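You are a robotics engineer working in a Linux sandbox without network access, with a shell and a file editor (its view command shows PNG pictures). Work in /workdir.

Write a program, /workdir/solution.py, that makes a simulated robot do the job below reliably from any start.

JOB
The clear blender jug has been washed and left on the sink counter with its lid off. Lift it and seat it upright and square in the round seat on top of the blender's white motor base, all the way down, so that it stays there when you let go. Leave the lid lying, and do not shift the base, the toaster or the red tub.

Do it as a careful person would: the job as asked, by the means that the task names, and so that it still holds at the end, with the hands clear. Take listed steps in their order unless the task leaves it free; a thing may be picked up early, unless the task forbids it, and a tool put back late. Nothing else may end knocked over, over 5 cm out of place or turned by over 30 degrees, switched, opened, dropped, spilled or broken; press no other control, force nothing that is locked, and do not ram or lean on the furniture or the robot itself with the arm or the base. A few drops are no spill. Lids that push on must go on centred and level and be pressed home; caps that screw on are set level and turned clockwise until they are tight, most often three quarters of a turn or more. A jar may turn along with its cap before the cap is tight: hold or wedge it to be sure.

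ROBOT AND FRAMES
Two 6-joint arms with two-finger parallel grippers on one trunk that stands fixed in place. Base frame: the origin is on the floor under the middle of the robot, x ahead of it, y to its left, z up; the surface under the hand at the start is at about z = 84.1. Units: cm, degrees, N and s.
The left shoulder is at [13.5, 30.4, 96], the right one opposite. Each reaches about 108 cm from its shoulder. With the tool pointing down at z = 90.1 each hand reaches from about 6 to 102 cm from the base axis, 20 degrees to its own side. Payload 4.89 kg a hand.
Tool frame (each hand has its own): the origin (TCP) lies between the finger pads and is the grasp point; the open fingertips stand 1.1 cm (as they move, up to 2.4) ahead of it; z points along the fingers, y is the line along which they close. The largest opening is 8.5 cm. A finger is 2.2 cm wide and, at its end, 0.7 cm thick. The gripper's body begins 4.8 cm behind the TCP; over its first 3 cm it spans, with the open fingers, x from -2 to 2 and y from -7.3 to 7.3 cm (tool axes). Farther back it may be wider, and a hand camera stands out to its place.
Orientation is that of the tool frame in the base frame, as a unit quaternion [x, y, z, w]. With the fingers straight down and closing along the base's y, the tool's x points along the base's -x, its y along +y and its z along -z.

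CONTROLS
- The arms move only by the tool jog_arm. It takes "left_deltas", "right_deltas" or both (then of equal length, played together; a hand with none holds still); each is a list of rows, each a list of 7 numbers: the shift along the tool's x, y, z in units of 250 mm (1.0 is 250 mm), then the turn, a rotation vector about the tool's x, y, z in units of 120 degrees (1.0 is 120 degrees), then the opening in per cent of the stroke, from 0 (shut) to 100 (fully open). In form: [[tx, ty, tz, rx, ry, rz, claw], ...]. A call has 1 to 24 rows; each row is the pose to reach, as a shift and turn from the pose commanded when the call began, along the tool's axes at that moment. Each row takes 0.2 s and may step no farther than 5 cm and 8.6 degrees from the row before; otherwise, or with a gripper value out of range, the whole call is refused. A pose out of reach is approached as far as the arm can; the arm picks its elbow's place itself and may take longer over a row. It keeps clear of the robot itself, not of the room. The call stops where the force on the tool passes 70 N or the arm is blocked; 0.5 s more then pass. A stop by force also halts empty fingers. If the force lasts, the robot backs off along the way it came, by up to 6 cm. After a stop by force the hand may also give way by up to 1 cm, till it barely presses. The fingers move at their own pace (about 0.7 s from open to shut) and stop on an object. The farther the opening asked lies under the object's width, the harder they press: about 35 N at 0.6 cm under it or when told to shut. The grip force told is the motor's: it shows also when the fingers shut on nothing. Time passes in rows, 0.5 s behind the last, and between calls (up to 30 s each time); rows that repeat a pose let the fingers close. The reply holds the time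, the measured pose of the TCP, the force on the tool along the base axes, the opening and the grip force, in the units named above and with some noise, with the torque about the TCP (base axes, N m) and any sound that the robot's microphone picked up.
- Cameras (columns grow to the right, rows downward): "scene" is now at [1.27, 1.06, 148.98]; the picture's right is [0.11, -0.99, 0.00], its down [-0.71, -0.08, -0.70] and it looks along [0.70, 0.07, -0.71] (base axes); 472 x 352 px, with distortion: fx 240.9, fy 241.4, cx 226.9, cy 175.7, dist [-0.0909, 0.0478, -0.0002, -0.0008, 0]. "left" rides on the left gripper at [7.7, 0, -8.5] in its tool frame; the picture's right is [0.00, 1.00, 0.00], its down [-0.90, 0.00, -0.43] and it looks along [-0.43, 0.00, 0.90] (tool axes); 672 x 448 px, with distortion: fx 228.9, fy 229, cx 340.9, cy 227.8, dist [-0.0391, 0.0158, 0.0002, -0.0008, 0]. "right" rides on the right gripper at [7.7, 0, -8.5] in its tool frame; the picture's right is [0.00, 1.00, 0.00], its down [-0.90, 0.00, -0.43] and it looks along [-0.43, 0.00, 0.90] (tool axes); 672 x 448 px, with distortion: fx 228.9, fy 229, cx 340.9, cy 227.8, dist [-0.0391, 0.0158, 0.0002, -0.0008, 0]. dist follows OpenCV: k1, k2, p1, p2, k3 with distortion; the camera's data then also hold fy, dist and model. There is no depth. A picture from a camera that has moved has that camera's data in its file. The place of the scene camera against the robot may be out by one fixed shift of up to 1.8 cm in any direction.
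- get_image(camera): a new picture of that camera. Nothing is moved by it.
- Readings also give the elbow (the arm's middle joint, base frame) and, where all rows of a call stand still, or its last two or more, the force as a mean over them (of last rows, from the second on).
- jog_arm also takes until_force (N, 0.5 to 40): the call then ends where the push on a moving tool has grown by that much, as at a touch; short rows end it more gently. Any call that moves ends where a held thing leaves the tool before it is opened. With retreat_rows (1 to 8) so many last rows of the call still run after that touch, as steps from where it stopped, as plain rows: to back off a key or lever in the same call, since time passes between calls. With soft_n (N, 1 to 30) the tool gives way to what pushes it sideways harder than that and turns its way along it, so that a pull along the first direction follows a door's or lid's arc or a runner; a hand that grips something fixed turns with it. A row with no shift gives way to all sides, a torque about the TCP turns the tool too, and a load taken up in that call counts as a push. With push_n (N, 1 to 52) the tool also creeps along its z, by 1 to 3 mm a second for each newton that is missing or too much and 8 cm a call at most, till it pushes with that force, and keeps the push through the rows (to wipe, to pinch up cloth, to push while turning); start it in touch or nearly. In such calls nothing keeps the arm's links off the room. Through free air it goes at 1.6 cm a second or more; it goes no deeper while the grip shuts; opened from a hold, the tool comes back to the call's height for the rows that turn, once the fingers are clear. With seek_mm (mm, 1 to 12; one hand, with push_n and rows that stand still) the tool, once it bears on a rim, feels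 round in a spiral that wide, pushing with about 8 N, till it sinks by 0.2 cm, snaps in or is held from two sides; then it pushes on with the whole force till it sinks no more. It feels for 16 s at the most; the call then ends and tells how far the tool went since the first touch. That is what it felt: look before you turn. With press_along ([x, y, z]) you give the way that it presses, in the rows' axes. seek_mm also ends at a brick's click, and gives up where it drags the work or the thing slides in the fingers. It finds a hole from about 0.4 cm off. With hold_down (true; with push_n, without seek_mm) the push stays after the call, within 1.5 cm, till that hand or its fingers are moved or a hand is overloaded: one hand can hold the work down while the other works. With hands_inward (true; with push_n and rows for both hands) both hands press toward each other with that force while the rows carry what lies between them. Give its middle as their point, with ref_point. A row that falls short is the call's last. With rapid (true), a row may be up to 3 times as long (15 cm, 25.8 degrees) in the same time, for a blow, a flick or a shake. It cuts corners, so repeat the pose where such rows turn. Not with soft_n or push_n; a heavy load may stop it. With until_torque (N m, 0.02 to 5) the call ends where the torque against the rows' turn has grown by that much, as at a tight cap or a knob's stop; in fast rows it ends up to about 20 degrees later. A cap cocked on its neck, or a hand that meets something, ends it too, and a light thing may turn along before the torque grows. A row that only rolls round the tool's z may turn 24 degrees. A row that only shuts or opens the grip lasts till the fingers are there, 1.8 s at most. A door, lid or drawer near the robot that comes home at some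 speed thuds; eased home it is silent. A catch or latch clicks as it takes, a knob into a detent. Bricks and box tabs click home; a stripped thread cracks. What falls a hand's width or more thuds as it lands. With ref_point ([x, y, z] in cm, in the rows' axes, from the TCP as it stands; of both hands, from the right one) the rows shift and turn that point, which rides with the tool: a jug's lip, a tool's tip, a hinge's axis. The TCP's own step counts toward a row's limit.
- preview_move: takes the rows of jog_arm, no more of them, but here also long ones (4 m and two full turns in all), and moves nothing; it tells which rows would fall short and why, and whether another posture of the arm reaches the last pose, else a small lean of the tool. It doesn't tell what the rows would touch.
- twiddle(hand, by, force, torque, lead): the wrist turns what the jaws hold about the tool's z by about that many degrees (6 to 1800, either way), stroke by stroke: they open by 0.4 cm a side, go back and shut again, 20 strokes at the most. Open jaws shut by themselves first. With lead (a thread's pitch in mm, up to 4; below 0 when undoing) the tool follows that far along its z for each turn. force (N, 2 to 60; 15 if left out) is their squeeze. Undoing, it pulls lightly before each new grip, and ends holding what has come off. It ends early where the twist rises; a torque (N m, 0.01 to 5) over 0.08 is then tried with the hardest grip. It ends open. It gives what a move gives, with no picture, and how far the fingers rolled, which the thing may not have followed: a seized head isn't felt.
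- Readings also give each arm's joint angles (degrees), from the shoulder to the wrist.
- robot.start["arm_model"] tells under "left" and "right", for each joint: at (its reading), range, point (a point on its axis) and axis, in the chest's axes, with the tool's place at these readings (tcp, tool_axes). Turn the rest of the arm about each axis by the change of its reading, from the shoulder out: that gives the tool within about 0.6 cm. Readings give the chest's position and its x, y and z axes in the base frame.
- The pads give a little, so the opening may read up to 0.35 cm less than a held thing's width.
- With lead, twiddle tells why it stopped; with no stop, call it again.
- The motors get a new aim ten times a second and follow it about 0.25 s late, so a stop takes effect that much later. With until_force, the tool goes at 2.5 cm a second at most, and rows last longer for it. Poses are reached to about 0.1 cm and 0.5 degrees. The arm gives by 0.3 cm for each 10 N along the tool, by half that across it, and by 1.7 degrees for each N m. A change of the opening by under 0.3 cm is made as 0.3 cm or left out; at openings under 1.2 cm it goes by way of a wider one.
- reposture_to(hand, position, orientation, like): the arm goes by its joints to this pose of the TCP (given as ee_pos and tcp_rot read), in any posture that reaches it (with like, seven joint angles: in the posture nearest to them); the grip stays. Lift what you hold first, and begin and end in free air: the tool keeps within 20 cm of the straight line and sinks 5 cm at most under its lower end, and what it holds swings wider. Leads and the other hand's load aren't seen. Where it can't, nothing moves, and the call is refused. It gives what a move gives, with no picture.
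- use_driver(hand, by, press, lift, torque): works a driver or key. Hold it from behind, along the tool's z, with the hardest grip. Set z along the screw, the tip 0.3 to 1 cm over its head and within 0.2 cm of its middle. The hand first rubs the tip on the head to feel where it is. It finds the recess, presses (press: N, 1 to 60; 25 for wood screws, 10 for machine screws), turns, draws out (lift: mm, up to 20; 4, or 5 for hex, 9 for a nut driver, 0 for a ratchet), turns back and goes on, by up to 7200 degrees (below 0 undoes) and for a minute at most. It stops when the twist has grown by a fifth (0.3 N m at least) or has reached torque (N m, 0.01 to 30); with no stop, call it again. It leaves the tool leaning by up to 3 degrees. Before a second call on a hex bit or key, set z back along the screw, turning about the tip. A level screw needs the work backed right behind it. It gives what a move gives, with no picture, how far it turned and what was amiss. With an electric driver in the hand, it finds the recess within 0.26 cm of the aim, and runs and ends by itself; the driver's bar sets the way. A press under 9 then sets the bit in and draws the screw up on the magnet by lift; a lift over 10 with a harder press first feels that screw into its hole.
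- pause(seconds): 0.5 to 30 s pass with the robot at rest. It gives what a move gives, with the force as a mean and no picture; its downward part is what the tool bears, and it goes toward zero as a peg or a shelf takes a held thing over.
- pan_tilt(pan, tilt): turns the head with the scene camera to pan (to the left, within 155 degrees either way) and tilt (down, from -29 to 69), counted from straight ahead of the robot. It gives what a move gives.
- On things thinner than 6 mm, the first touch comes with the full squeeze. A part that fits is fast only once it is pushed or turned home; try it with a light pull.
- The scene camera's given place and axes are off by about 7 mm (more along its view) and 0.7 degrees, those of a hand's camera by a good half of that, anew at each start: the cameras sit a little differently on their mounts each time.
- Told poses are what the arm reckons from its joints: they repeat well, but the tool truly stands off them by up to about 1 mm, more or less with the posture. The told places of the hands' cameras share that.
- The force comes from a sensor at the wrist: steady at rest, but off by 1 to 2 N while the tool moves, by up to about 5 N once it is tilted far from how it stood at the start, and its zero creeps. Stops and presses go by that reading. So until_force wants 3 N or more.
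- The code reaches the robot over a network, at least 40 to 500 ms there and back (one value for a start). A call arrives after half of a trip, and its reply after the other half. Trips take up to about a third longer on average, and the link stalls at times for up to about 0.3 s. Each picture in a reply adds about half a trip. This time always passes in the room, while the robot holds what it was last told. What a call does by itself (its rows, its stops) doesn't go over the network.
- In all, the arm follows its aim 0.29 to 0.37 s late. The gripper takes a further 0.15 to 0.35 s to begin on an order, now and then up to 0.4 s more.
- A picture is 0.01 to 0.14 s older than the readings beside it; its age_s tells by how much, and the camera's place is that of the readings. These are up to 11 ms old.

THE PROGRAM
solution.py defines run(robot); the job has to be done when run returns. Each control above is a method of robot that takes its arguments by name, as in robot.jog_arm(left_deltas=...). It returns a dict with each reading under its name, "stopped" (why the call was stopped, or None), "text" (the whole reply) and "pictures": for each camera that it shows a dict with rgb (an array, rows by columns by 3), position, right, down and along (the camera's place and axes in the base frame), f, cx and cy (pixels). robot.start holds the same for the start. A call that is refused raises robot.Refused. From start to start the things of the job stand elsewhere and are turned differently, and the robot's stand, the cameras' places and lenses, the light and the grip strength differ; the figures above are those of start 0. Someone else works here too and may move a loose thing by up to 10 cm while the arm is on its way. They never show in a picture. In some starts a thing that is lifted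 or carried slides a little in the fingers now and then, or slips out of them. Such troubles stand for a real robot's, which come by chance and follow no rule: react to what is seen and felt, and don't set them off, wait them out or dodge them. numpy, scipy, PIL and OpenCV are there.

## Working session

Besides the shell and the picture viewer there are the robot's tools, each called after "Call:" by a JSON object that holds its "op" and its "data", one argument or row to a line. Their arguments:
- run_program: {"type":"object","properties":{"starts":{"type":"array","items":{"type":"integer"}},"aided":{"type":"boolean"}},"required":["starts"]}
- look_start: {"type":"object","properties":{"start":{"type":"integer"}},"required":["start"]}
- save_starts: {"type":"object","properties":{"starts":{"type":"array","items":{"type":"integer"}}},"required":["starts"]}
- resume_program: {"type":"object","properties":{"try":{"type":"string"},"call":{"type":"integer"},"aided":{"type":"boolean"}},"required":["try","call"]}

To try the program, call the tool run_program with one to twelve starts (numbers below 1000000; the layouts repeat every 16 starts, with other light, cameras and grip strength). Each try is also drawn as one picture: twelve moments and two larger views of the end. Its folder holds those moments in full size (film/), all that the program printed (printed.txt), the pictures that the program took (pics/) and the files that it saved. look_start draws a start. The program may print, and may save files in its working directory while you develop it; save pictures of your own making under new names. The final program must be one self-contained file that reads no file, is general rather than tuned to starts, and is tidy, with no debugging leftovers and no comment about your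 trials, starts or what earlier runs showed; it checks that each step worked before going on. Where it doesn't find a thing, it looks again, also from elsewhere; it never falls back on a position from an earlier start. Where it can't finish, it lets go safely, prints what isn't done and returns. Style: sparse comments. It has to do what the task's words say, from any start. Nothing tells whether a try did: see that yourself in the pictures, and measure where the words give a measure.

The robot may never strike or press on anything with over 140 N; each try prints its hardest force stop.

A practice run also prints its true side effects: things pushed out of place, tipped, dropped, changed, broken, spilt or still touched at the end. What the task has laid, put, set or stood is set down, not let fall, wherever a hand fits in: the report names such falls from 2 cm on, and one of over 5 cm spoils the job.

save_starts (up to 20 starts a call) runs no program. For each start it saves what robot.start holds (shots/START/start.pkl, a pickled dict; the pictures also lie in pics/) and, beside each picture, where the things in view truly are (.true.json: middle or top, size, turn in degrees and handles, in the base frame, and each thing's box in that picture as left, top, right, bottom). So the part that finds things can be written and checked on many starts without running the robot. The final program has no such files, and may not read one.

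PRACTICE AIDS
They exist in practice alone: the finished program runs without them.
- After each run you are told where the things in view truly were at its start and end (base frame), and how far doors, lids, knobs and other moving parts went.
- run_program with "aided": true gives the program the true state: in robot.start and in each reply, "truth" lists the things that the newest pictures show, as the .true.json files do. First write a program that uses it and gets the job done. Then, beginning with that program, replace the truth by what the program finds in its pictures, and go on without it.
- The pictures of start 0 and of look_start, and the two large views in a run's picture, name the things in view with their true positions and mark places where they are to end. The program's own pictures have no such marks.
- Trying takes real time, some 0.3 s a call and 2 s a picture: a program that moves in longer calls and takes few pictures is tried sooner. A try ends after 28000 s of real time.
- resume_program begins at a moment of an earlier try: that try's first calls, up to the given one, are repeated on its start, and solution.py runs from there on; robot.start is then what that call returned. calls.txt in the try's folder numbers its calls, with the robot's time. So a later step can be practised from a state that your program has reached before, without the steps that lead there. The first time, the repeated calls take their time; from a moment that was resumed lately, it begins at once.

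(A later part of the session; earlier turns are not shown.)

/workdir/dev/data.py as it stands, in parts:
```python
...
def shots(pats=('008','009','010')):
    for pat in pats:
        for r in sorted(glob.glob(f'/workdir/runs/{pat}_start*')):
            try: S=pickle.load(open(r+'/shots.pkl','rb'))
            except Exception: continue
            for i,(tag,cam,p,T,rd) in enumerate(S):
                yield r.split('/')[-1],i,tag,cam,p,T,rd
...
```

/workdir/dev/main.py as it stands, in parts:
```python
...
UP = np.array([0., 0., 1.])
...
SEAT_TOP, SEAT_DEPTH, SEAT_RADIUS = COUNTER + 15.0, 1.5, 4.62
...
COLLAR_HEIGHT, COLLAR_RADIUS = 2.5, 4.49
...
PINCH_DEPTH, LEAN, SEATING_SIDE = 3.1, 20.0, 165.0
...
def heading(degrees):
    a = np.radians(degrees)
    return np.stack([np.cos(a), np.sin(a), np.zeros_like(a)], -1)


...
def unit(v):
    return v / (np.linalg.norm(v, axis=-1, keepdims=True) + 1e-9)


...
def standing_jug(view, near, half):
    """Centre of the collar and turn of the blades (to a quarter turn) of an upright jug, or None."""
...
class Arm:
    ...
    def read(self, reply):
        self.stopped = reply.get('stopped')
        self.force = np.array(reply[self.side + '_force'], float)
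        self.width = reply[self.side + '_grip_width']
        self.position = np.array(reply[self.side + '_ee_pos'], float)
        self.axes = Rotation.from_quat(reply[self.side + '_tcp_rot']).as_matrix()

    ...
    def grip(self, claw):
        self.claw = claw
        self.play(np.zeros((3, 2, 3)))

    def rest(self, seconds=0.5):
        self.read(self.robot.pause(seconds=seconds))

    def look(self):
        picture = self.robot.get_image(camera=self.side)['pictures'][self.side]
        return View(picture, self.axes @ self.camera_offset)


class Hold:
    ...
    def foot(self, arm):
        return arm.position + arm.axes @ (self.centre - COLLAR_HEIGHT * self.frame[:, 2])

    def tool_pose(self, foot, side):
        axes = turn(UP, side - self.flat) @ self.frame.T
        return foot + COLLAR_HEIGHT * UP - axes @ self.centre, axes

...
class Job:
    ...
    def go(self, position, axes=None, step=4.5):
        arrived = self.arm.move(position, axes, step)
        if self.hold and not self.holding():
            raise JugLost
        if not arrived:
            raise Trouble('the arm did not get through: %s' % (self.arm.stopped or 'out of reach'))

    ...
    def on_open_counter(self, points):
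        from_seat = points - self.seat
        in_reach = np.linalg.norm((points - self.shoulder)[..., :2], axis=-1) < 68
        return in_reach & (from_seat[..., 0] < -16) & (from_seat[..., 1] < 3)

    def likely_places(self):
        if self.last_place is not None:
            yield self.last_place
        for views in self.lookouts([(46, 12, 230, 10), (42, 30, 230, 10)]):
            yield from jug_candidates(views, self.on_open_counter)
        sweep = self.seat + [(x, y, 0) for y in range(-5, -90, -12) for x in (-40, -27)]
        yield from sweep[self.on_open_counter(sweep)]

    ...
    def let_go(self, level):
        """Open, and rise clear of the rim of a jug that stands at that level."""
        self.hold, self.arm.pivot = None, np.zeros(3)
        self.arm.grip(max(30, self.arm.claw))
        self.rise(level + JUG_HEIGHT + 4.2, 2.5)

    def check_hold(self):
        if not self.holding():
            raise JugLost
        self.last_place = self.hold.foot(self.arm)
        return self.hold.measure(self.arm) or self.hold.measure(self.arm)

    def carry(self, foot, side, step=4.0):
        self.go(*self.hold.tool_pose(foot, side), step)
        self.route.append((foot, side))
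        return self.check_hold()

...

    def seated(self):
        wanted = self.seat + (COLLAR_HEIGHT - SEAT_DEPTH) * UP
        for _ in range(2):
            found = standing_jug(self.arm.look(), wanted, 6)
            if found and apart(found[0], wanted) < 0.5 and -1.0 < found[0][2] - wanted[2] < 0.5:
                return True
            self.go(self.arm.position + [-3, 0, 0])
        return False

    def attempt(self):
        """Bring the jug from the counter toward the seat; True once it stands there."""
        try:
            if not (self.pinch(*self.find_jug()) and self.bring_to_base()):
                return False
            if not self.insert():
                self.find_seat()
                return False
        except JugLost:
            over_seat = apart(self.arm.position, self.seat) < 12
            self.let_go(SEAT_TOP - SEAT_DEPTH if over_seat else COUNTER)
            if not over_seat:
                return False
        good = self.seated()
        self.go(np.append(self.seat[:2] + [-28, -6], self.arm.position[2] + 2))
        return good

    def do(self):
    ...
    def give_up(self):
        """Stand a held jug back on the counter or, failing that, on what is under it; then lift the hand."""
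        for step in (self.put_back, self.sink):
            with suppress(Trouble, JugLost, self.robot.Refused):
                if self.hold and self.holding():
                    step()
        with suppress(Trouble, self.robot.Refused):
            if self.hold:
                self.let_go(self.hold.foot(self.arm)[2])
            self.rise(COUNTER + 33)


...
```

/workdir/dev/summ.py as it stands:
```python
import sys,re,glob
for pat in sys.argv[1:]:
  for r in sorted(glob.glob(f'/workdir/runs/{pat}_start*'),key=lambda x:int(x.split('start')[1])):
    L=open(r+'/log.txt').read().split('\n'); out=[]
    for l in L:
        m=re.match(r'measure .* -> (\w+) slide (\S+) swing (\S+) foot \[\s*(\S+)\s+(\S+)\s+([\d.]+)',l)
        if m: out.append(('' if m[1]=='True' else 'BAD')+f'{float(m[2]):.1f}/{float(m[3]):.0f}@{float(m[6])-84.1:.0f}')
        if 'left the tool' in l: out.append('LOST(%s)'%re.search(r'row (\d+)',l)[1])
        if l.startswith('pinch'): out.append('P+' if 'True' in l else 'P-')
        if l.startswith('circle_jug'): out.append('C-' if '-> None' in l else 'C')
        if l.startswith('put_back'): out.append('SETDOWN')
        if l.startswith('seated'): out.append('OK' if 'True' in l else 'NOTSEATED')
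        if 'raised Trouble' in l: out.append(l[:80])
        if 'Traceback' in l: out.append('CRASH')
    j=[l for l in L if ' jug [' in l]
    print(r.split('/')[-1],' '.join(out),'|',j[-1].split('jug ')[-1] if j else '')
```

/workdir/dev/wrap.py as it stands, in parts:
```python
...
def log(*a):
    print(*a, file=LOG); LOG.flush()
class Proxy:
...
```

```bash
cd /workdir && python dev/summ.py 013 | cut -c1-900; echo; for r in 28 35; do echo == $r; awk '/INJECT off/{f=1} f' runs/013_start$r/log.txt | grep -v picture | grep -v '^measure' | cut -c1-150 | head -42; done
```

```text
013_start28 C P+ 0.0/0@3 0.0/1@3 0.0/0@3 0.0/0@3 0.0/0@3 0.0/1@3 0.1/1@20 0.2/0@19 0.2/0@16 0.1/1@15 0.1/1@15 0.2/0@15 0.1/1@15 0.1/0@15 0.1/1@15 0.2/0@13 OK | [70.49 46.59 97.65] yaw -68.0 tilt 0
013_start30 C P+ -0.2/1@3 -0.2/1@3 -0.2/1@3 -0.1/1@3 -0.2/1@3 -0.2/1@3 -0.1/0@20 -0.0/1@19 -0.1/1@16 -0.1/0@15 -0.1/1@15 -0.1/0@15 -0.2/1@15 -0.1/0@15 -0.1/1@15 -0.2/1@15 -0.1/1@15 -0.1/1@15 -0.2/1@15 -0.1/1@15 -0.3/1@15 -0.2/1@15 -0.1/0@15 -0.1/1@15 -0.1/1@15 -0.1/0@15 -0.1/1@14 OK | [90.59 56.29 97.65] yaw -68.0 tilt 0
013_start31 C P- C P+ -0.3/1@3 -0.2/1@3 -0.0/1@3 -0.1/1@3 -0.2/1@3 -0.1/1@3 -0.1/1@3 -0.1/1@3 -0.1/0@20 0.1/0@19 0.2/0@16 0.2/0@15 0.2/0@15 0.2/0@15 0.1/0@15 0.1/0@15 0.2/0@15 0.1/0@15 0.0/0@15 0.1/0@15 0.1/0@15 0.1/0@15 0.1/0@15 0.0/0@15 0.0/0@15 0.1/0@15 0.0/0@15 0.1/0@15 0.1/0@15 0.1/0@15 0.1/0@19 -0.0/0@20 -0.1/0@3 0.0/0@3 -0.1/1@3 -0.1/1@3 -0.1/1@0 SETDOWN C P+ -0.2/0@3 -0.2/0@3 -0.3/1@3 -0.2/0@3 -0.2/0@3 -0.3/1@20 -0.1/0@19 -0.1/1@16 0.0/0@14 OK | [70.74 46.62 97.65] yaw 75.0 tilt 0
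013_start33 C P+ 0.1/1@3 0.2/1@3 0.1/1@3 0.1/1@3 0.1/1@20 0.1/0@20 0.5/1@18 0.6/1@16 0.4/1@15 0.3/0@13 OK | [90.99 61.92 97.65] yaw -142.0 tilt 0
013_start34 C P+ -0.0/0@3 -0.0/0@3 -0.1/0@3 -0.1/0@3 -0.1/0@3 0.0/0@20 -0.1/0@19 attempt raised Trouble('injected') -0.1/0@19 -0.0/0@20 -0.1/0@3 -0.0/0@3 0.0/0@3 -0.0/0@3 -0.1/0@0 SETDOWN | [53.85 37.46 84.15] yaw 86.0 tilt 1
013_start35 C P+ -0.0/1@3 0.0/1@3 0.0/1@3 -0.1/2@3 0.0/2@3 0.1/1@3 -0.1/2@3 -0.1/2@20 0.1/1@19 0.3/1@16 0.0/1@15 0.0/1@14 OK | [90.68 56.31 97.65] yaw 76.0 tilt 0

== 28
INJECT off0.45 True
  #42 jog_arm t=71.7 [ 63.97  48.11 121.24] F [-0.4  0.1 -6.2] w 0.41 q [ -12    5    0   81   99  106 -118]  
  #44 jog_arm t=74.1 [ 64.02  48.06 118.5 ] F [-0.5 -0.3 -6.6] w 0.41 q [ -13    5    0   85  103  106 -118]  
lower [., [70.35 46.34 99.9 ], 165.00] -> False  cpu 0.2
  #46 jog_arm t=75.6 [ 63.95  47.98 118.24] F [ 0.1  0.4 -6.2] w 0.41 q [ -12    4    0   86  104  106 -119]  
  #47 jog_arm t=77.0 [ 63.93  48.04 117.59] F [-0.3  0.3 -3.1] w 0.41 q [ -13    4    0   86  105  106 -119] stopped in row 4 (left hand): the force o
lower [., [70.35 46.34 96.8 ], 165.00] -> True  cpu 0.2
  #49 jog_arm t=78.5 [ 64.25  48.16 118.19] F [-0.3  0.3 -5.9] w 0.41 q [ -13    5    0   85  103  106 -118]  
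  #50 jog_arm t=80.0 [ 64.22  48.18 117.56] F [ 0.8 -0.2 -4.9] w 0.41 q [ -13    5    0   86  104  106 -118] stopped in row 4 (left hand): the force o
lower [., [70.57 46.44 96.8 ], 165.00] -> True  cpu 0.1
  #52 jog_arm t=81.4 [ 64.05  48.23 118.22] F [ 0.1  0.6 -6.4] w 0.41 q [ -13    5    0   85  104  106 -119]  
  #53 jog_arm t=82.9 [ 63.94  48.23 117.59] F [ 0.8  0.9 -4.9] w 0.41 q [ -13    4    0   87  105  106 -118] stopped in row 4 (left hand): the force o
lower [., [70.37 46.59 96.8 ], 165.00] -> True  cpu 0.1
  #55 jog_arm t=84.4 [ 63.8   48.25 118.24] F [-0.1  0.1 -7. ] w 0.41 q [ -13    4    0   85  104  106 -119]  
  #56 jog_arm t=85.8 [ 63.78  48.17 117.63] F [-0.2 -0.1 -3.4] w 0.41 q [ -13    4    0   86  105  106 -119] stopped in row 4 (left hand): the force o
lower [., [70.14 46.48 96.8 ], 165.00] -> True  cpu 0.1
  #58 jog_arm t=87.2 [ 63.73  48.01 118.15] F [-0.1  0.5 -6.6] w 0.41 q [ -13    4    0   86  104  106 -118]  
  #59 jog_arm t=88.6 [ 63.71  48.01 117.6 ] F [ 0.  -0.5 -5. ] w 0.41 q [ -13    4    0   87  105  106 -119] stopped in row 4 (left hand): the force o
lower [., [70.12 46.23 96.8 ], 165.00] -> True  cpu 0.2
  #61 jog_arm t=90.1 [ 63.98  47.77 118.16] F [ 0.1 -0.6 -6.5] w 0.41 q [ -12    5    0   85  104  106 -118]  
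  #62 jog_arm t=91.5 [ 63.96  47.83 117.6 ] F [-0.5  0.4 -4.3] w 0.41 q [ -12    5    0   86  104  106 -118] stopped in row 4 (left hand): the force o
lower [., [70.32 46.09 96.8 ], 165.00] -> True  cpu 0.1
  #64 jog_arm t=92.9 [ 64.19  47.87 118.21] F [-0.4  0.8 -7.1] w 0.41 q [ -12    5    0   85  104  106 -118]  
  #65 jog_arm t=95.0 [ 64.23  47.86 116.13] F [-0.8  0.6 -4. ] w 0.41 q [ -12    5    0   88  107  106 -118] stopped in row 7 (left hand): the force o
lower [., [70.55 46.19 96.8 ], 165.00] -> True  cpu 0.1
  #67 pause t=96.5 [ 64.25  47.88 116.13] F [ 0.1  0.4 -5.3] w 0.41 q [ -12    5    0   88  107  106 -118]  
  #68 jog_arm t=97.6 [ 64.18  47.89 116.14] F [-1.2  0.5 -0.8] w 0.41 q [ -12    5    0   88  107  106 -118]  
  #69 pause t=98.7 [ 64.18  47.88 116.13] F [-1.3  1.2 -0.1] w 0.41 q [ -12    5    0   88  107  106 -118]  
bear_down [.] -> True  cpu 0.0
  #70 jog_arm t=101.3 [ 64.19  47.88 116.14] F [0.2 0.6 0.5] w 2.58 q [ -12    5    0   88  107  106 -118]  
  #71 jog_arm t=103.1 [ 64.18  47.78 123.05] F [ 0.2 -0.6  0.2] w 2.58 q [ -12    5    0   78   97  106 -118]  
let_go [., 97.60] -> None  cpu 0.0
insert [.] -> True  cpu 1.4
standing_jug [., [ 70.35  46.34 100.1 ], 6] -> [[70.55 46.34 99.92], 22.40]  cpu 0.1
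seated [.] -> True  cpu 0.1
  #73 jog_arm t=105.9 [ 42.32  40.4  125.06] F [0.6 0.4 0. ] w 2.58 q [  -7  -23    0   98   87  107 -113]  
attempt [.] -> True  cpu 3.7
== 35
INJECT off0.7 True
  #44 jog_arm t=86.4 [ 84.15  57.43 121.26] F [ 0.2 -0.9 -5.3] w 0.53 q [ -16   37    0   37   90  105 -122]  
  #46 jog_arm t=89.1 [ 84.07  57.55 118.43] F [-0.2  0.1 -4.6] w 0.53 q [ -16   36    0   43   94  105 -122]  
lower [., [90.49 55.81 99.9 ], 165.00] -> False  cpu 0.2
  #48 jog_arm t=91.1 [ 84.15  57.48 118.3 ] F [ 0.  -0.2 -4.9] w 0.53 q [ -16   36    0   42   94  105 -122]  
  #49 jog_arm t=92.6 [ 84.09  57.5  117.62] F [-0.1 -0.3 -3.2] w 0.53 q [ -16   36    0   44   95  105 -122] stopped in row 4 (left hand): the force o
lower [., [90.49 55.81 96.8 ], 165.00] -> True  cpu 0.2
  #51 jog_arm t=94.6 [ 84.32  57.6  118.09] F [ 0.5 -0.8 -5.3] w 0.53 q [ -16   36    0   42   94  106 -122]  
  #52 jog_arm t=96.8 [ 84.3   57.67 116.05] F [ 1.2 -0.1 -3.8] w 0.48 q [ -16   35    0   47   98  105 -122] stopped in row 7 (left hand): the force o
lower [., [90.71 55.91 96.8 ], 165.00] -> True  cpu 0.2
  #54 pause t=98.6 [ 84.34  57.65 116.07] F [ 0.5 -0.3 -3.5] w 0.48 q [ -16   36    0   47   98  105 -122]  
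  #55 jog_arm t=99.9 [ 84.3   57.69 116.04] F [0.6 0.3 0.7] w 0.48 q [ -16   35    0   47   98  105 -122]  
  #56 pause t=101.1 [ 84.29  57.69 116.04] F [0.  0.7 1.2] w 0.48 q [ -16   35    0   47   98  105 -122]  
bear_down [.] -> True  cpu 0.0
  #57 jog_arm t=103.8 [ 84.29  57.71 116.04] F [ 0.4 -0.6  1.5] w 2.6 q [ -17   35    0   47   98  105 -122]  
  #58 jog_arm t=105.6 [ 84.41  57.66 123.1 ] F [ 0.3 -0.3  1. ] w 2.6 q [ -16   40    0   29   85  105 -122]  
let_go [., 97.60] -> None  cpu 0.0
insert [.] -> True  cpu 0.8
standing_jug [., [ 90.49  55.81 100.1 ], 6] -> [[ 90.65  56.23 100.1 ], 76.32]  cpu 0.1
seated [.] -> True  cpu 0.1
  #60 jog_arm t=109.0 [ 62.47  49.75 125.25] F [ 1.1 -0.2  2.2] w 2.6 q [ -15    3    0   78   96  105 -121]  
attempt [.] -> True  cpu 3.3
```

```bash
cd /workdir && cat > dev/patch.py <<'EOF'
p='dev/main.py'
s=open(p).read()
def rep(a,b,n=1):
    global s
    assert s.count(a)==n,(a,s.count(a))
    s=s.replace(a,b)
rep('''        if self.last_place is not None:
''','''        if self.last_place is not None and self.on_open_counter(self.last_place):
''')
rep('''        self.last_place = self.hold.foot(self.arm)
        return self.hold.measure''','''        return self.hold.measure''')
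rep('''        self.hold, self.arm.pivot = None, np.zeros(3)
''','''        if self.hold:
            self.last_place = self.hold.foot(self.arm)
        self.hold, self.arm.pivot = None, np.zeros(3)
''')
open(p,'w').write(s)
EOF
python dev/patch.py
cat > dev/inject.py <<'EOF'

# ================= FAULT INJECTION (DEV ONLY)
def mode():
    return {37: (0., 3.8), 40: (0.5, 3.8), 124: (0.5, 0.8), -109: (0., 0.8), 88: (1.0, 0.8), 48: (0.3, 2.0)}.get(round(P.yaw0))
_insert = Job.insert
def insert(self):
    off, h = mode(); first = not getattr(self, 'tried', False); self.tried = True
    log('INJECT', off, h, first)
    if first:
        self.carry(self.seat + 3.8 * UP, SEATING_SIDE)
        self.carry(self.seat + off * heading(P.yaw0 * 5.) + h * UP, SEATING_SIDE)
        self.arm.grip(12); self.arm.rest(); self.arm.look()
        self.arm.claw = 0
        raise JugLost
    return _insert(self)
Job.insert = insert
_note = Proxy.note
def note(s, rep):
    _note(s, rep)
    if 'yaw0' not in vars(s) and 'blender jug' in s.T: s.yaw0 = s.T['blender jug']['yaw']; s.k = 0
Proxy.note = note
EOF
cat dev/main.py dev/wrap.py dev/inject.py > solution.py
```

```text
(no output)
```

Call:
{"op": "run_program", "data": {
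  "starts": [28,30,31,33,34,35],
  "aided": true
}}

```text
start 28: the program ran to its end; ended at 185 s after 123 calls; force stops 0; side effects: none; picture: runs/014_start28/film.png
truly, at the start (base frame, cm): blender jug middle [31.4, 13.6, 94.9], turned 37.0 degrees; blender seat top [70.9, 46.5, 97.6], turned -25.0 degrees; blender plug middle [45.4, 52.3, 86.7], turned -9.0 degrees; toaster lever middle [55.0, 25.7, 96.0], slid to -0.0 (shut 0.0, open 6.8); blender cord middle [45.0, 44.7, 84.7]; red tub lid middle [67.4, 7.0, 100.8], turned 0.0 degrees; toaster cancel button middle [48.5, 25.6, 87.5], slid to -0.0 (shut 0.0, open 0.2); toaster middle [57.6, 27.1, 92.6], turned -62.0 degrees; toaster browning dial middle [51.0, 20.2, 87.5], turned to 100.0 degrees (shut 0.0, open 250.0); red tub middle [67.4, 7.0, 92.4], turned 0.0 degrees; blender dial middle [67.1, 38.4, 89.6], turned to 0.0 degrees (shut 0.0, open 120.0)
truly, at the end (base frame, cm): blender jug middle [72.2, 44.2, 109.1], turned -68.0 degrees; tissue pack middle [41.5, -36.0, 87.9], turned -8.0 degrees
truly, parts that move: toaster lever slides from 0 (shut) to 68 (open) mm: -0 at the start, -0 to -0 on the way, -0 at the end; toaster cancel button slides from 0 (shut) to 2 (open) mm: -0 at the start, -0 to -0 on the way, -0 at the end; toaster browning dial turns from 0 (shut) to 250 (open) degrees: 100 at the start, 100 to 100 on the way, 100 at the end; blender dial turns from 0 (shut) to 120 (open) degrees: 0 at the start, 0 to 0 on the way, 0 at the end
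Not done: the jug is not seated on the base (no upright jug was found on the counter).

start 30: the program ran to its end; ended at 185 s after 119 calls; force stops 0; side effects: none; picture: runs/014_start30/film.png
truly, at the start (base frame, cm): blender jug middle [52.2, 24.6, 94.9], turned 40.0 degrees; blender seat top [90.9, 56.5, 97.6], turned -25.0 degrees; toaster lever middle [75.0, 35.7, 96.0], slid to -0.0 (shut 0.0, open 6.8); toaster cancel button middle [68.5, 35.6, 87.5], slid to -0.0 (shut 0.0, open 0.2)
truly, at the end (base frame, cm): blender jug middle [92.8, 53.7, 108.7], turned -53.0 degrees; tissue pack middle [61.5, -26.0, 87.9], turned -8.0 degrees
truly, parts that move: toaster lever slides from 0 (shut) to 68 (open) mm: -0 at the start, -0 to -0 on the way, -0 at the end; toaster cancel button slides from 0 (shut) to 2 (open) mm: -0 at the start, -0 to -0 on the way, -0 at the end; toaster browning dial turns from 0 (shut) to 250 (open) degrees: 100 at the start, 100 to 100 on the way, 100 at the end; blender dial turns from 0 (shut) to 120 (open) degrees: 0 at the start, 0 to 0 on the way, 0 at the end
Not done: the jug is not seated on the base (no upright jug was found on the counter).

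start 31: the program ran to its end; ended at 186 s after 125 calls; force stops 0; side effects: none; picture: runs/014_start31/film.png
truly, at the start (base frame, cm): blender jug middle [33.3, 11.7, 94.9], turned 124.0 degrees; blender seat top [70.9, 46.5, 97.6], turned -25.0 degrees; red tub lid middle [67.4, 7.0, 100.8], turned 0.0 degrees; toaster lever middle [55.0, 25.7, 96.0], slid to -0.0 (shut 0.0, open 6.8); blender plug middle [45.4, 52.3, 86.7], turned -9.0 degrees; blender cord middle [45.0, 44.7, 84.7]; toaster browning dial middle [51.0, 20.2, 87.5], turned to 100.0 degrees (shut 0.0, open 250.0)
truly, at the end (base frame, cm): blender jug middle [71.9, 48.7, 109.3], turned 78.0 degrees; tissue pack middle [41.5, -36.0, 87.9], turned -8.0 degrees
truly, parts that move: toaster lever slides from 0 (shut) to 68 (open) mm: -0 at the start, -0 to -0 on the way, -0 at the end; toaster browning dial turns from 0 (shut) to 250 (open) degrees: 100 at the start, 100 to 100 on the way, 100 at the end; toaster cancel button slides from 0 (shut) to 2 (open) mm: -0 at the start, -0 to -0 on the way, -0 at the end; blender dial turns from 0 (shut) to 120 (open) degrees: 0 at the start, 0 to 0 on the way, 0 at the end
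Not done: the jug is not seated on the base (no upright jug was found on the counter).

start 33: the program ran to its end; ended at 111 s after 72 calls; force stops 0; side effects: none; picture: runs/014_start33/film.png
truly, at the start (base frame, cm): blender jug middle [47.0, 28.7, 94.9], turned -109.0 degrees; blender seat top [90.9, 61.5, 97.6], turned -25.0 degrees; toaster lever middle [75.0, 40.7, 96.0], slid to -0.0 (shut 0.0, open 6.8); toaster cancel button middle [68.5, 40.6, 87.5], slid to -0.0 (shut 0.0, open 0.2); blender cord middle [65.0, 59.7, 84.7]; toaster browning dial middle [71.0, 35.2, 87.5], turned to 100.0 degrees (shut 0.0, open 250.0); tissue pack middle [61.5, -21.0, 87.9], turned -8.0 degrees; blender plug middle [65.4, 67.3, 86.7], turned -9.0 degrees; toaster middle [77.6, 42.1, 92.6], turned -62.0 degrees
truly, at the end (base frame, cm): blender jug middle [90.8, 48.6, 101.4], turned 153.0 degrees; blender seat top [90.9, 61.5, 97.6], turned -25.0 degrees; toaster lever middle [75.0, 40.7, 96.0], slid to -0.0 (shut 0.0, open 6.8); toaster middle [77.6, 42.1, 92.6], turned -62.0 degrees; blender plug middle [65.4, 67.3, 86.7], turned -9.0 degrees; blender cord middle [65.0, 59.7, 84.7]; toaster cancel button middle [68.5, 40.6, 87.5], slid to -0.0 (shut 0.0, open 0.2); toaster browning dial middle [71.0, 35.2, 87.5], turned to 100.0 degrees (shut 0.0, open 250.0)
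truly, parts that move: toaster lever slides from 0 (shut) to 68 (open) mm: -0 at the start, -0 to -0 on the way, -0 at the end; toaster cancel button slides from 0 (shut) to 2 (open) mm: -0 at the start, -0 to -0 on the way, -0 at the end; toaster browning dial turns from 0 (shut) to 250 (open) degrees: 100 at the start, 100 to 100 on the way, 100 at the end; blender dial turns from 0 (shut) to 120 (open) degrees: 0 at the start, 0 to 0 on the way, 0 at the end
The jug is seated on the base.

start 34: the program ran to its end; ended at 222 s after 117 calls; force stops 0; side effects: none; picture: runs/014_start34/film.png
truly, at the start (base frame, cm): blender jug middle [52.9, 31.8, 94.9], turned 88.0 degrees; blender seat top [90.9, 56.5, 97.6], turned -25.0 degrees
truly, at the end (base frame, cm): blender jug middle [91.8, 57.1, 109.5], turned 72.0 degrees; tissue pack middle [61.5, -26.0, 87.9], turned -8.0 degrees
truly, parts that move: toaster lever slides from 0 (shut) to 68 (open) mm: -0 at the start, -0 to -0 on the way, -0 at the end; blender dial turns from 0 (shut) to 120 (open) degrees: 0 at the start, 0 to 0 on the way, 0 at the end; toaster browning dial turns from 0 (shut) to 250 (open) degrees: 100 at the start, 100 to 100 on the way, 100 at the end; toaster cancel button slides from 0 (shut) to 2 (open) mm: -0 at the start, -0 to -0 on the way, -0 at the end
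Not done: the jug is not seated on the base (no upright jug was found on the counter).

start 35: the program ran to its end; ended at 210 s after 121 calls; force stops 0; side effects: none; picture: runs/014_start35/film.png
truly, at the start (base frame, cm): blender jug middle [52.3, 20.5, 94.9], turned 48.0 degrees; blender seat top [90.9, 56.5, 97.6], turned -25.0 degrees; blender plug middle [65.4, 62.3, 86.7], turned -9.0 degrees; blender cord middle [65.0, 54.7, 84.7]; toaster lever middle [75.0, 35.7, 96.0], slid to -0.0 (shut 0.0, open 6.8); toaster cancel button middle [68.5, 35.6, 87.5], slid to -0.0 (shut 0.0, open 0.2); toaster middle [77.6, 37.1, 92.6], turned -62.0 degrees
truly, at the end (base frame, cm): blender jug middle [92.0, 58.7, 109.2], turned 76.0 degrees; tissue pack middle [61.5, -26.0, 87.9], turned -8.0 degrees
truly, parts that move: toaster lever slides from 0 (shut) to 68 (open) mm: -0 at the start, -0 to -0 on the way, -0 at the end; toaster cancel button slides from 0 (shut) to 2 (open) mm: -0 at the start, -0 to -0 on the way, -0 at the end; blender dial turns from 0 (shut) to 120 (open) degrees: 0 at the start, 0 to 0 on the way, 0 at the end; toaster browning dial turns from 0 (shut) to 250 (open) degrees: 100 at the start, 100 to 100 on the way, 100 at the end
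Not done: the jug is not seated on the base (no upright jug was found on the counter).
```

```bash
cd /workdir && python dev/summ.py 014 | cut -c1-400; awk '/INJECT/{f=1} f' runs/014_start33/log.txt | cut -c1-170 | head -50; for r in 28 30 31 34 35; do echo == $r; awk '/INJECT/{f=1} f' runs/014_start$r/log.txt | grep -E 'picture|standing|seated' | head -9 | cut -c1-150; done
```

```text
014_start28 C P+ 0.2/0@3 0.1/0@3 0.0/1@3 -0.0/0@3 -0.1/1@3 -0.1/1@3 0.0/0@20 0.1/1@19 0.2/1@19 NOTSEATED C- C- C- C- C- C- C- C- C- C- C- C- C- C- C- find_jug raised Trouble('no upright jug was found on the counter') attempt raised Trouble('no upright jug was found on the counter') | [71.39 46.19 98.35] yaw -68.0 tilt 8
014_start30 C P+ -0.0/1@3 0.0/1@3 -0.1/1@3 0.0/1@3 -0.1/1@3 -0.0/1@3 0.0/0@20 0.2/0@19 0.1/1@19 NOTSEATED C- C- C- C- C- C- C- C- C- C- C- C- C- C- find_jug raised Trouble('no upright jug was found on the counter') attempt raised Trouble('no upright jug was found on the counter') | [91.51 55.42 97.95] yaw -53.0 tilt 15
014_start31 C P+ -0.1/0@3 -0.1/1@3 -0.1/1@3 -0.2/1@3 -0.2/1@3 -0.1/0@3 -0.0/0@3 -0.2/0@20 0.1/0@18 0.2/0@16 NOTSEATED C- C- C- C- C- C- C- C- C- C- C- C- C- C- C- find_jug raised Trouble('no upright jug was found on the counter') attempt raised Trouble('no upright jug was found on the counter') | [71.45 46.6  98.55] yaw 78.0 tilt 7
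014_start33 C P- C- C P+ 0.1/0@3 0.3/0@3 0.3/0@3 0.2/0@3 0.2/0@3 0.3/0@3 0.3/0@3 0.3/0@20 0.6/0@19 0.5/0@16 OK | [91.22 61.29 98.85] yaw -143.0 tilt 7
014_start34 C P+ 0.0/0@3 -0.0/0@3 0.0/0@3 0.0/0@3 -0.1/0@3 -0.0/0@20 0.1/0@19 0.0/0@16 NOTSEATED C- C- C- C- C- C- C- C- C- C- C- C- C- C- find_jug raised Trouble('no upright jug was found on the counter') attempt raised Trouble('no upright jug was found on the counter') | [91.14 55.06 98.75] yaw 72.0 tilt 14
014_start35 C P+ 0.1/1@3 0.1/1@3 0.1/1@3 0.1/1@3 0.1/1@3 0.1/1@3 -0.0/1@3 0.0/1@20 -0.0/1@19 0.2/1@17 NOTSEATED C- C- C- C- C- C- C- C- C- C- C- C- C- C- find_jug raised Trouble('no upright jug was found on the counter') attempt raised Trouble('no upright jug was found on the counter') | [91.48 56.61 98.45] yaw 76.0 tilt 7
INJECT 0.0 0.8 True
  #62 jog_arm t=100.9 [ 84.47  63.29 121.68] F [ 1. -1. -7.] w 0.43 q [ -20   42    0   27   84  104 -127]  
  #63 picture 27 left jug [ 90.72  61.59 103.15] yaw -143.0 tilt 1
measure [., .] -> True slide 0.55 swing 0.4 foot [ 90.92  61.64 102.75] cpu 0.1
  #64 jog_arm t=102.3 [ 84.55  63.34 118.87] F [ 0.6 -1.2 -7. ] w 0.43 q [ -20   40    0   35   90  104 -127]  
  #65 picture 28 left jug [ 90.82  61.59 100.45] yaw -143.0 tilt 1
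measure [., .] -> True slide 0.49 swing 0.4 foot [ 90.99  61.67 100.  ] cpu 0.2
  #66 jog_arm t=104.2 [ 84.65  63.32 118.92] F [ 2.  -1.3  0.1] w 1.01 q [ -20   40    0   34   90  104 -127]  
  #67 pause t=105.3 [ 84.65  63.32 118.9 ] F [ 2.3 -1.6 -0.1] w 1.01 q [ -20   40    0   34   90  104 -127]  
  #68 picture 29 left jug [90.89 61.52 98.95] yaw -142.0 tilt 3
  #69 jog_arm t=107.2 [ 84.63  63.34 118.88] F [ 1.8 -2.7 -1.2] w 2.52 q [ -20   40    0   34   90  104 -127]  
  #70 jog_arm t=108.5 [ 84.64  63.36 123.27] F [ 1.6 -1.8 -0.2] w 2.56 q [ -21   45    0   19   80  104 -127]  
let_go [., 97.60] -> None  cpu 0.0
  #71 picture 30 left jug [91.22 61.29 98.85] yaw -143.0 tilt 7
standing_jug [., [ 90.94  61.65 100.1 ], 6] -> [[ 90.65  61.86 100.39], 39.03]  cpu 0.1
seated [.] -> True  cpu 0.1
  #72 jog_arm t=111.2 [ 62.89  55.75 125.35] F [ 1.2 -0.8 -0.2] w 2.52 q [ -21    5    0   75   95  104 -127]  
attempt [.] -> True  cpu 2.7
== 28
  #43 picture 18 left jug [ 70.76  46.42 102.95] yaw -70.0 tilt 2
  #45 picture 19 left jug [ 70.76  46.52 103.05] yaw -70.0 tilt 1
  #48 picture 20 left jug [70.89 46.59 98.75] yaw -68.0 tilt 4
  #51 picture 21 left jug [71.39 46.19 98.35] yaw -68.0 tilt 8
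standing_jug [., [ 70.8  46.4 100.1], 6] -> [[ 70.14  46.74 101.37], 23.71]  cpu 0.1
  #53 picture 22 left jug [71.39 46.19 98.35] yaw -68.0 tilt 8
standing_jug [., [ 70.8  46.4 100.1], 6] -> None  cpu 0.1
seated [.] -> False  cpu 0.2
  #57 picture 23 left jug [71.39 46.19 98.35] yaw -68.0 tilt 8
== 30
  #43 picture 18 left jug [ 90.83  56.51 102.85] yaw -69.0 tilt 1
  #45 picture 19 left jug [ 90.23  56.41 103.05] yaw -69.0 tilt 1
  #48 picture 20 left jug [90.59 56.8  98.85] yaw -62.0 tilt 3
  #51 picture 21 left jug [90.92 56.42 98.55] yaw -63.0 tilt 7
standing_jug [., [ 90.85  56.4  100.1 ], 6] -> None  cpu 0.1
  #53 picture 22 left jug [91.51 55.42 97.95] yaw -53.0 tilt 15
standing_jug [., [ 90.85  56.4  100.1 ], 6] -> [[ 90.07  57.12 101.1 ], 35.00]  cpu 0.1
seated [.] -> False  cpu 0.2
  #57 picture 23 left jug [91.51 55.42 97.95] yaw -53.0 tilt 15
== 31
  #45 picture 19 left jug [ 70.71  46.63 102.75] yaw 74.0 tilt 1
  #47 picture 20 left jug [ 70.71  45.93 100.15] yaw 74.0 tilt 1
  #50 picture 21 left jug [70.73 46.58 98.95] yaw 80.0 tilt 2
  #53 picture 22 left jug [71.35 46.6  98.55] yaw 78.0 tilt 7
standing_jug [., [ 70.79  46.43 100.1 ], 6] -> [[ 70.47  46.15 100.61], 78.99]  cpu 0.1
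  #55 picture 23 left jug [71.45 46.6  98.55] yaw 78.0 tilt 7
standing_jug [., [ 70.79  46.43 100.1 ], 6] -> None  cpu 0.1
seated [.] -> False  cpu 0.2
  #59 picture 24 left jug [71.45 46.6  98.55] yaw 78.0 tilt 7
== 34
  #41 picture 17 left jug [ 90.91  56.43 102.95] yaw 74.0 tilt 1
  #43 picture 18 left jug [91.01 57.53 99.95] yaw 74.0 tilt 1
  #46 picture 19 left jug [90.88 57.11 99.15] yaw 76.0 tilt 4
  #49 picture 20 left jug [90.97 56.04 98.95] yaw 73.0 tilt 9
standing_jug [., [ 90.98  56.59 100.1 ], 6] -> None  cpu 0.1
  #51 picture 21 left jug [91.34 54.96 98.75] yaw 72.0 tilt 14
standing_jug [., [ 90.98  56.59 100.1 ], 6] -> None  cpu 0.0
seated [.] -> False  cpu 0.2
  #55 picture 22 left jug [91.14 55.06 98.75] yaw 72.0 tilt 14
== 35
  #45 picture 19 left jug [ 90.81  56.43 102.85] yaw 74.0 tilt 1
  #47 picture 20 left jug [ 90.51  56.13 101.05] yaw 74.0 tilt 1
  #50 picture 21 left jug [90.88 56.51 98.85] yaw 76.0 tilt 3
  #53 picture 22 left jug [91.48 56.61 98.45] yaw 76.0 tilt 7
standing_jug [., [ 90.84  56.45 100.1 ], 6] -> [[ 90.53  56.21 100.68], 76.77]  cpu 0.1
  #55 picture 23 left jug [91.48 56.61 98.45] yaw 76.0 tilt 7
standing_jug [., [ 90.84  56.45 100.1 ], 6] -> None  cpu 0.1
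seated [.] -> False  cpu 0.2
  #59 picture 24 left jug [91.48 56.61 98.45] yaw 76.0 tilt 7
```

View /workdir/runs/014_start33/film.png

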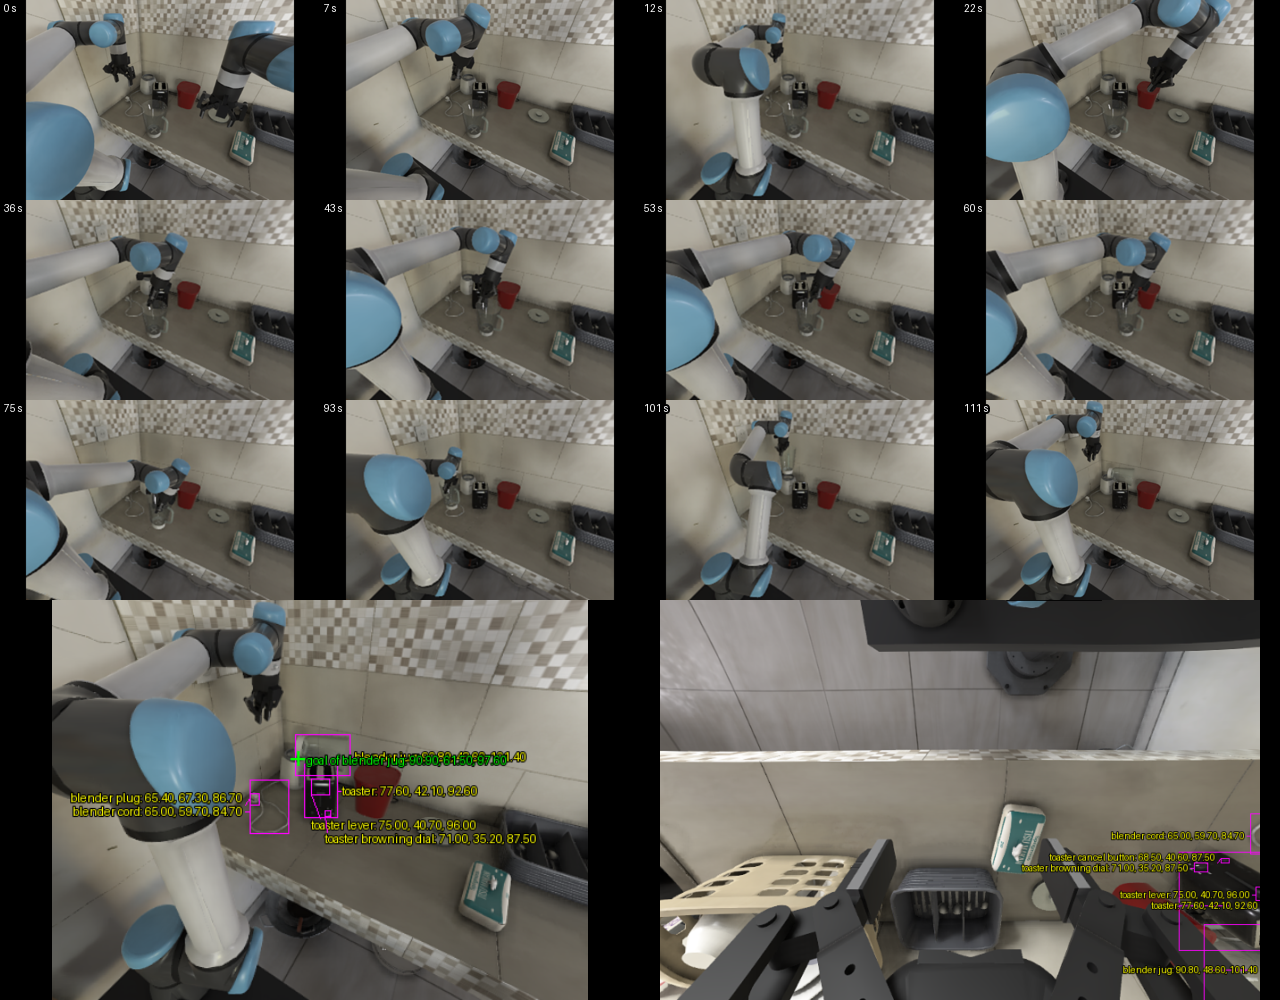

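```bash
cd /workdir && python - <<'EOF'
import pickle,cv2,numpy as np
ims=[]
for r,i in [('014_start33',30),('014_start31',22),('014_start28',21),('012_start33',-1),('012_start31',-1),('014_start31',24)]:
    S=pickle.load(open(f'runs/{r}/shots.pkl','rb'))
    im=S[i][2]['rgb'][...,::-1].copy(); im=cv2.resize(im,(672,448)); cv2.putText(im,f'{r} {i} {S[i][0]}',(5,18),0,0.5,(0,0,255),1); ims.append(im)
cv2.imwrite('dev/m.png',np.vstack([np.hstack(ims[i:i+2]) for i in range(0,6,2)]))
EOF
grep -h -B1 '^seated' runs/01[0-3]_start*/log.txt | grep standing | sed 's/standing_jug //; s/cpu.*//' | python -c "
import sys,re,numpy as np
D=[]
for l in sys.stdin:
    v=[float(x) for x in re.findall(r'-?\d+\.\d*',l)]
    if len(v)>=6: D.append(np.array(v[3:6])-v[:3])
D=np.array(D); print(len(D),D.mean(0),D.std(0),D.min(0),D.max(0))"
```

```text
34 [ 0.02264706  0.025      -0.18617647] [0.11793091 0.13146796 0.09658933] [-0.14 -0.23 -0.36] [0.45 0.42 0.07]
```

View /workdir/dev/m.png

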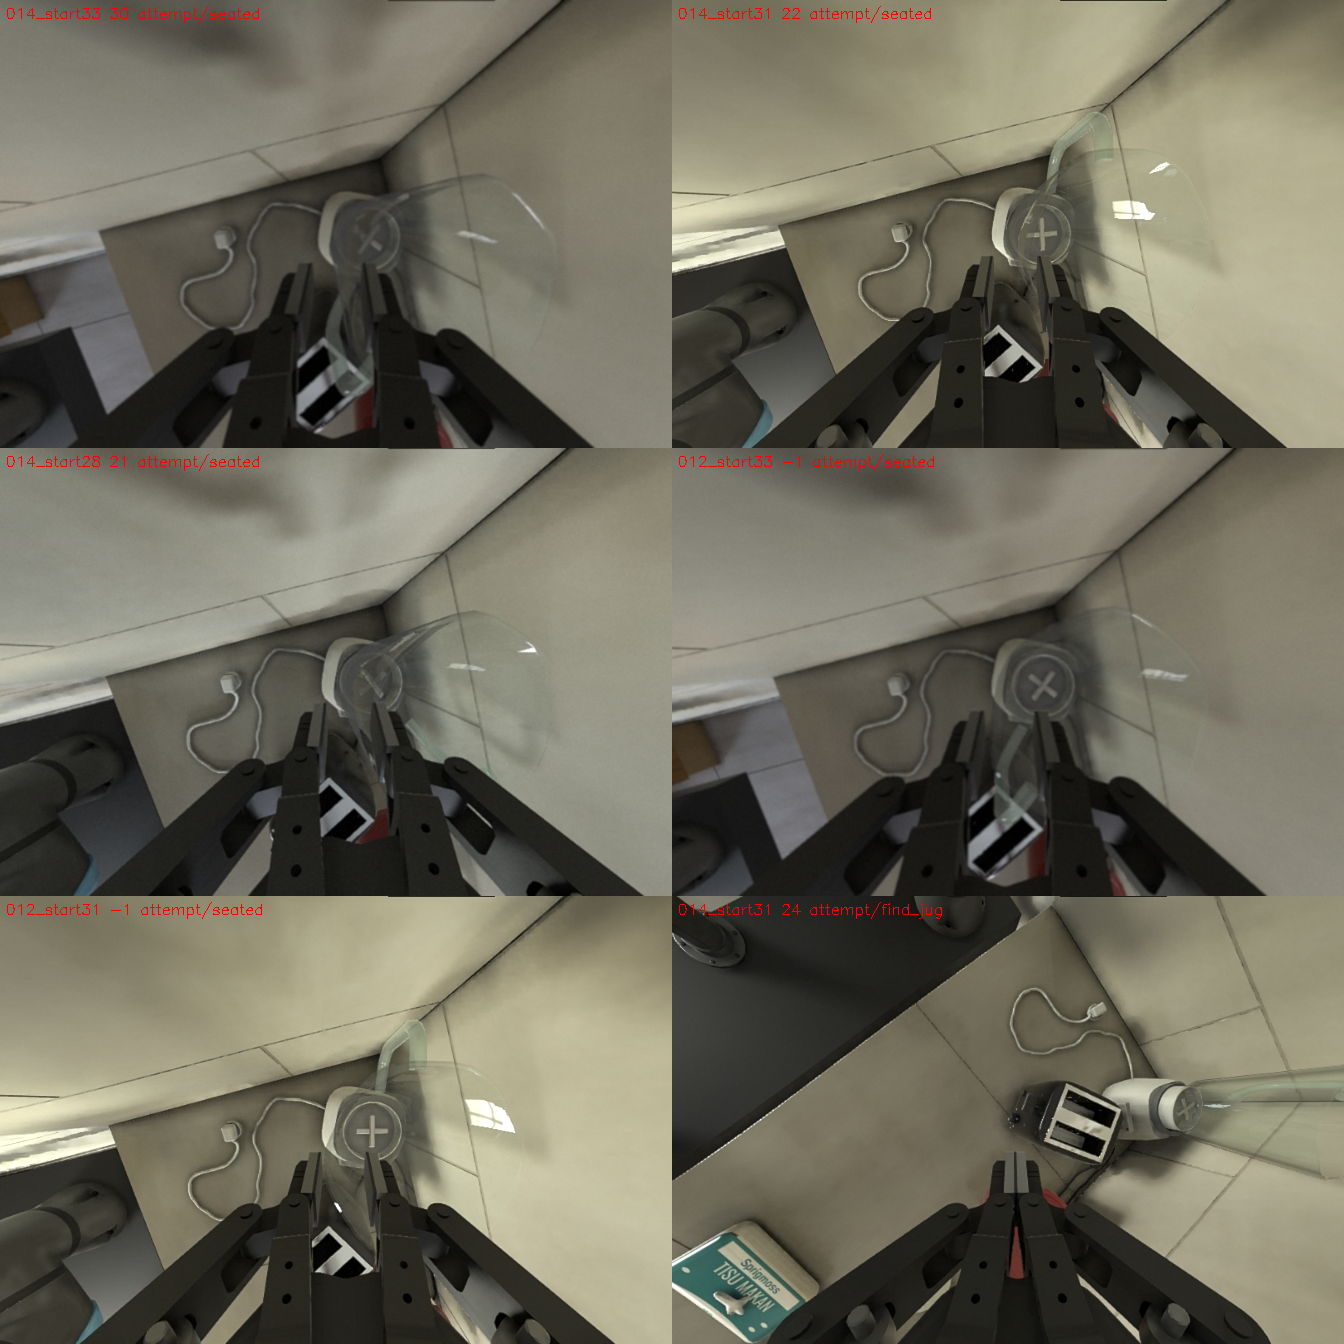

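```bash
cd /workdir && cat > dev/patch.py <<'EOF'
p='dev/main.py'
s=open(p).read()
def rep(a,b,n=1):
    global s
    assert s.count(a)==n,(a,s.count(a))
    s=s.replace(a,b)
i=s.index('    def seated(self):'); j=s.index('    def attempt(self):')
s=s[:i]+'''    def collar_in_seat(self):
        """Whether the collar shows where a jug that is all the way down has it; None if it is not seen."""
        wanted, view = self.seat + (COLLAR_HEIGHT - SEAT_DEPTH) * UP, self.arm.look()
        found = standing_jug(view, wanted, 6)
        if found is None:
            return None
        return np.linalg.norm(np.cross(unit(found[0] - view.eye), wanted - view.eye)) < 0.5

    def seated(self):
        """Look from above and, as the hand draws back, from the front."""
        sights = [self.collar_in_seat()]
        for shift in ([-8, -2, 1], [-10, -2, 1], [-10, -2, 0]):
            self.go(self.arm.position + shift)
            sights.append(self.collar_in_seat())
        return sights

'''+s[j:]
rep('''        good = self.seated()
        self.go(np.append(self.seat[:2] + [-28, -6], self.arm.position[2] + 2))
        return good
''','''        return self.seated()
''')
open('dev/exp.py','w').write(s)
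EOF
python dev/patch.py
cat > dev/inject.py <<'EOF'

# ================= FAULT INJECTION (DEV ONLY)
def mode():
    return {37: (0., 3.8, 0), 40: (0.5, 3.8, 0), 124: (0.5, 0.8, 1), -109: (0., 0.8, 0), 88: (0., 3.8, 0), 48: (0.3, 2.0, 1), -95: (0, 3.8, 0)}.get(round(P.yaw0))
_lower = Job.lower
def lower(self, foot, side):
    if mode() and P.tag[-1] == 'insert' and not getattr(self, 'tried', False):
        off, h, lost = mode(); self.tried = True
        log('INJECT', off, h, lost)
        self.go(*self.hold.tool_pose(self.seat + off * heading(P.yaw0 * 5.) + h * UP, SEATING_SIDE))
        self.arm.grip(12)
        if lost: raise JugLost
        self.arm.grip(0); log('hold ok', self.check_hold())
    return _lower(self, foot, side)
Job.lower = lower
_note = Proxy.note
def note(s, rep):
    _note(s, rep)
    if 'yaw0' not in vars(s) and 'blender jug' in s.T: s.yaw0 = s.T['blender jug']['yaw']; s.k = 0
Proxy.note = note
EOF
cat dev/exp.py dev/wrap.py dev/inject.py > solution.py
```

```text
(no output)
```

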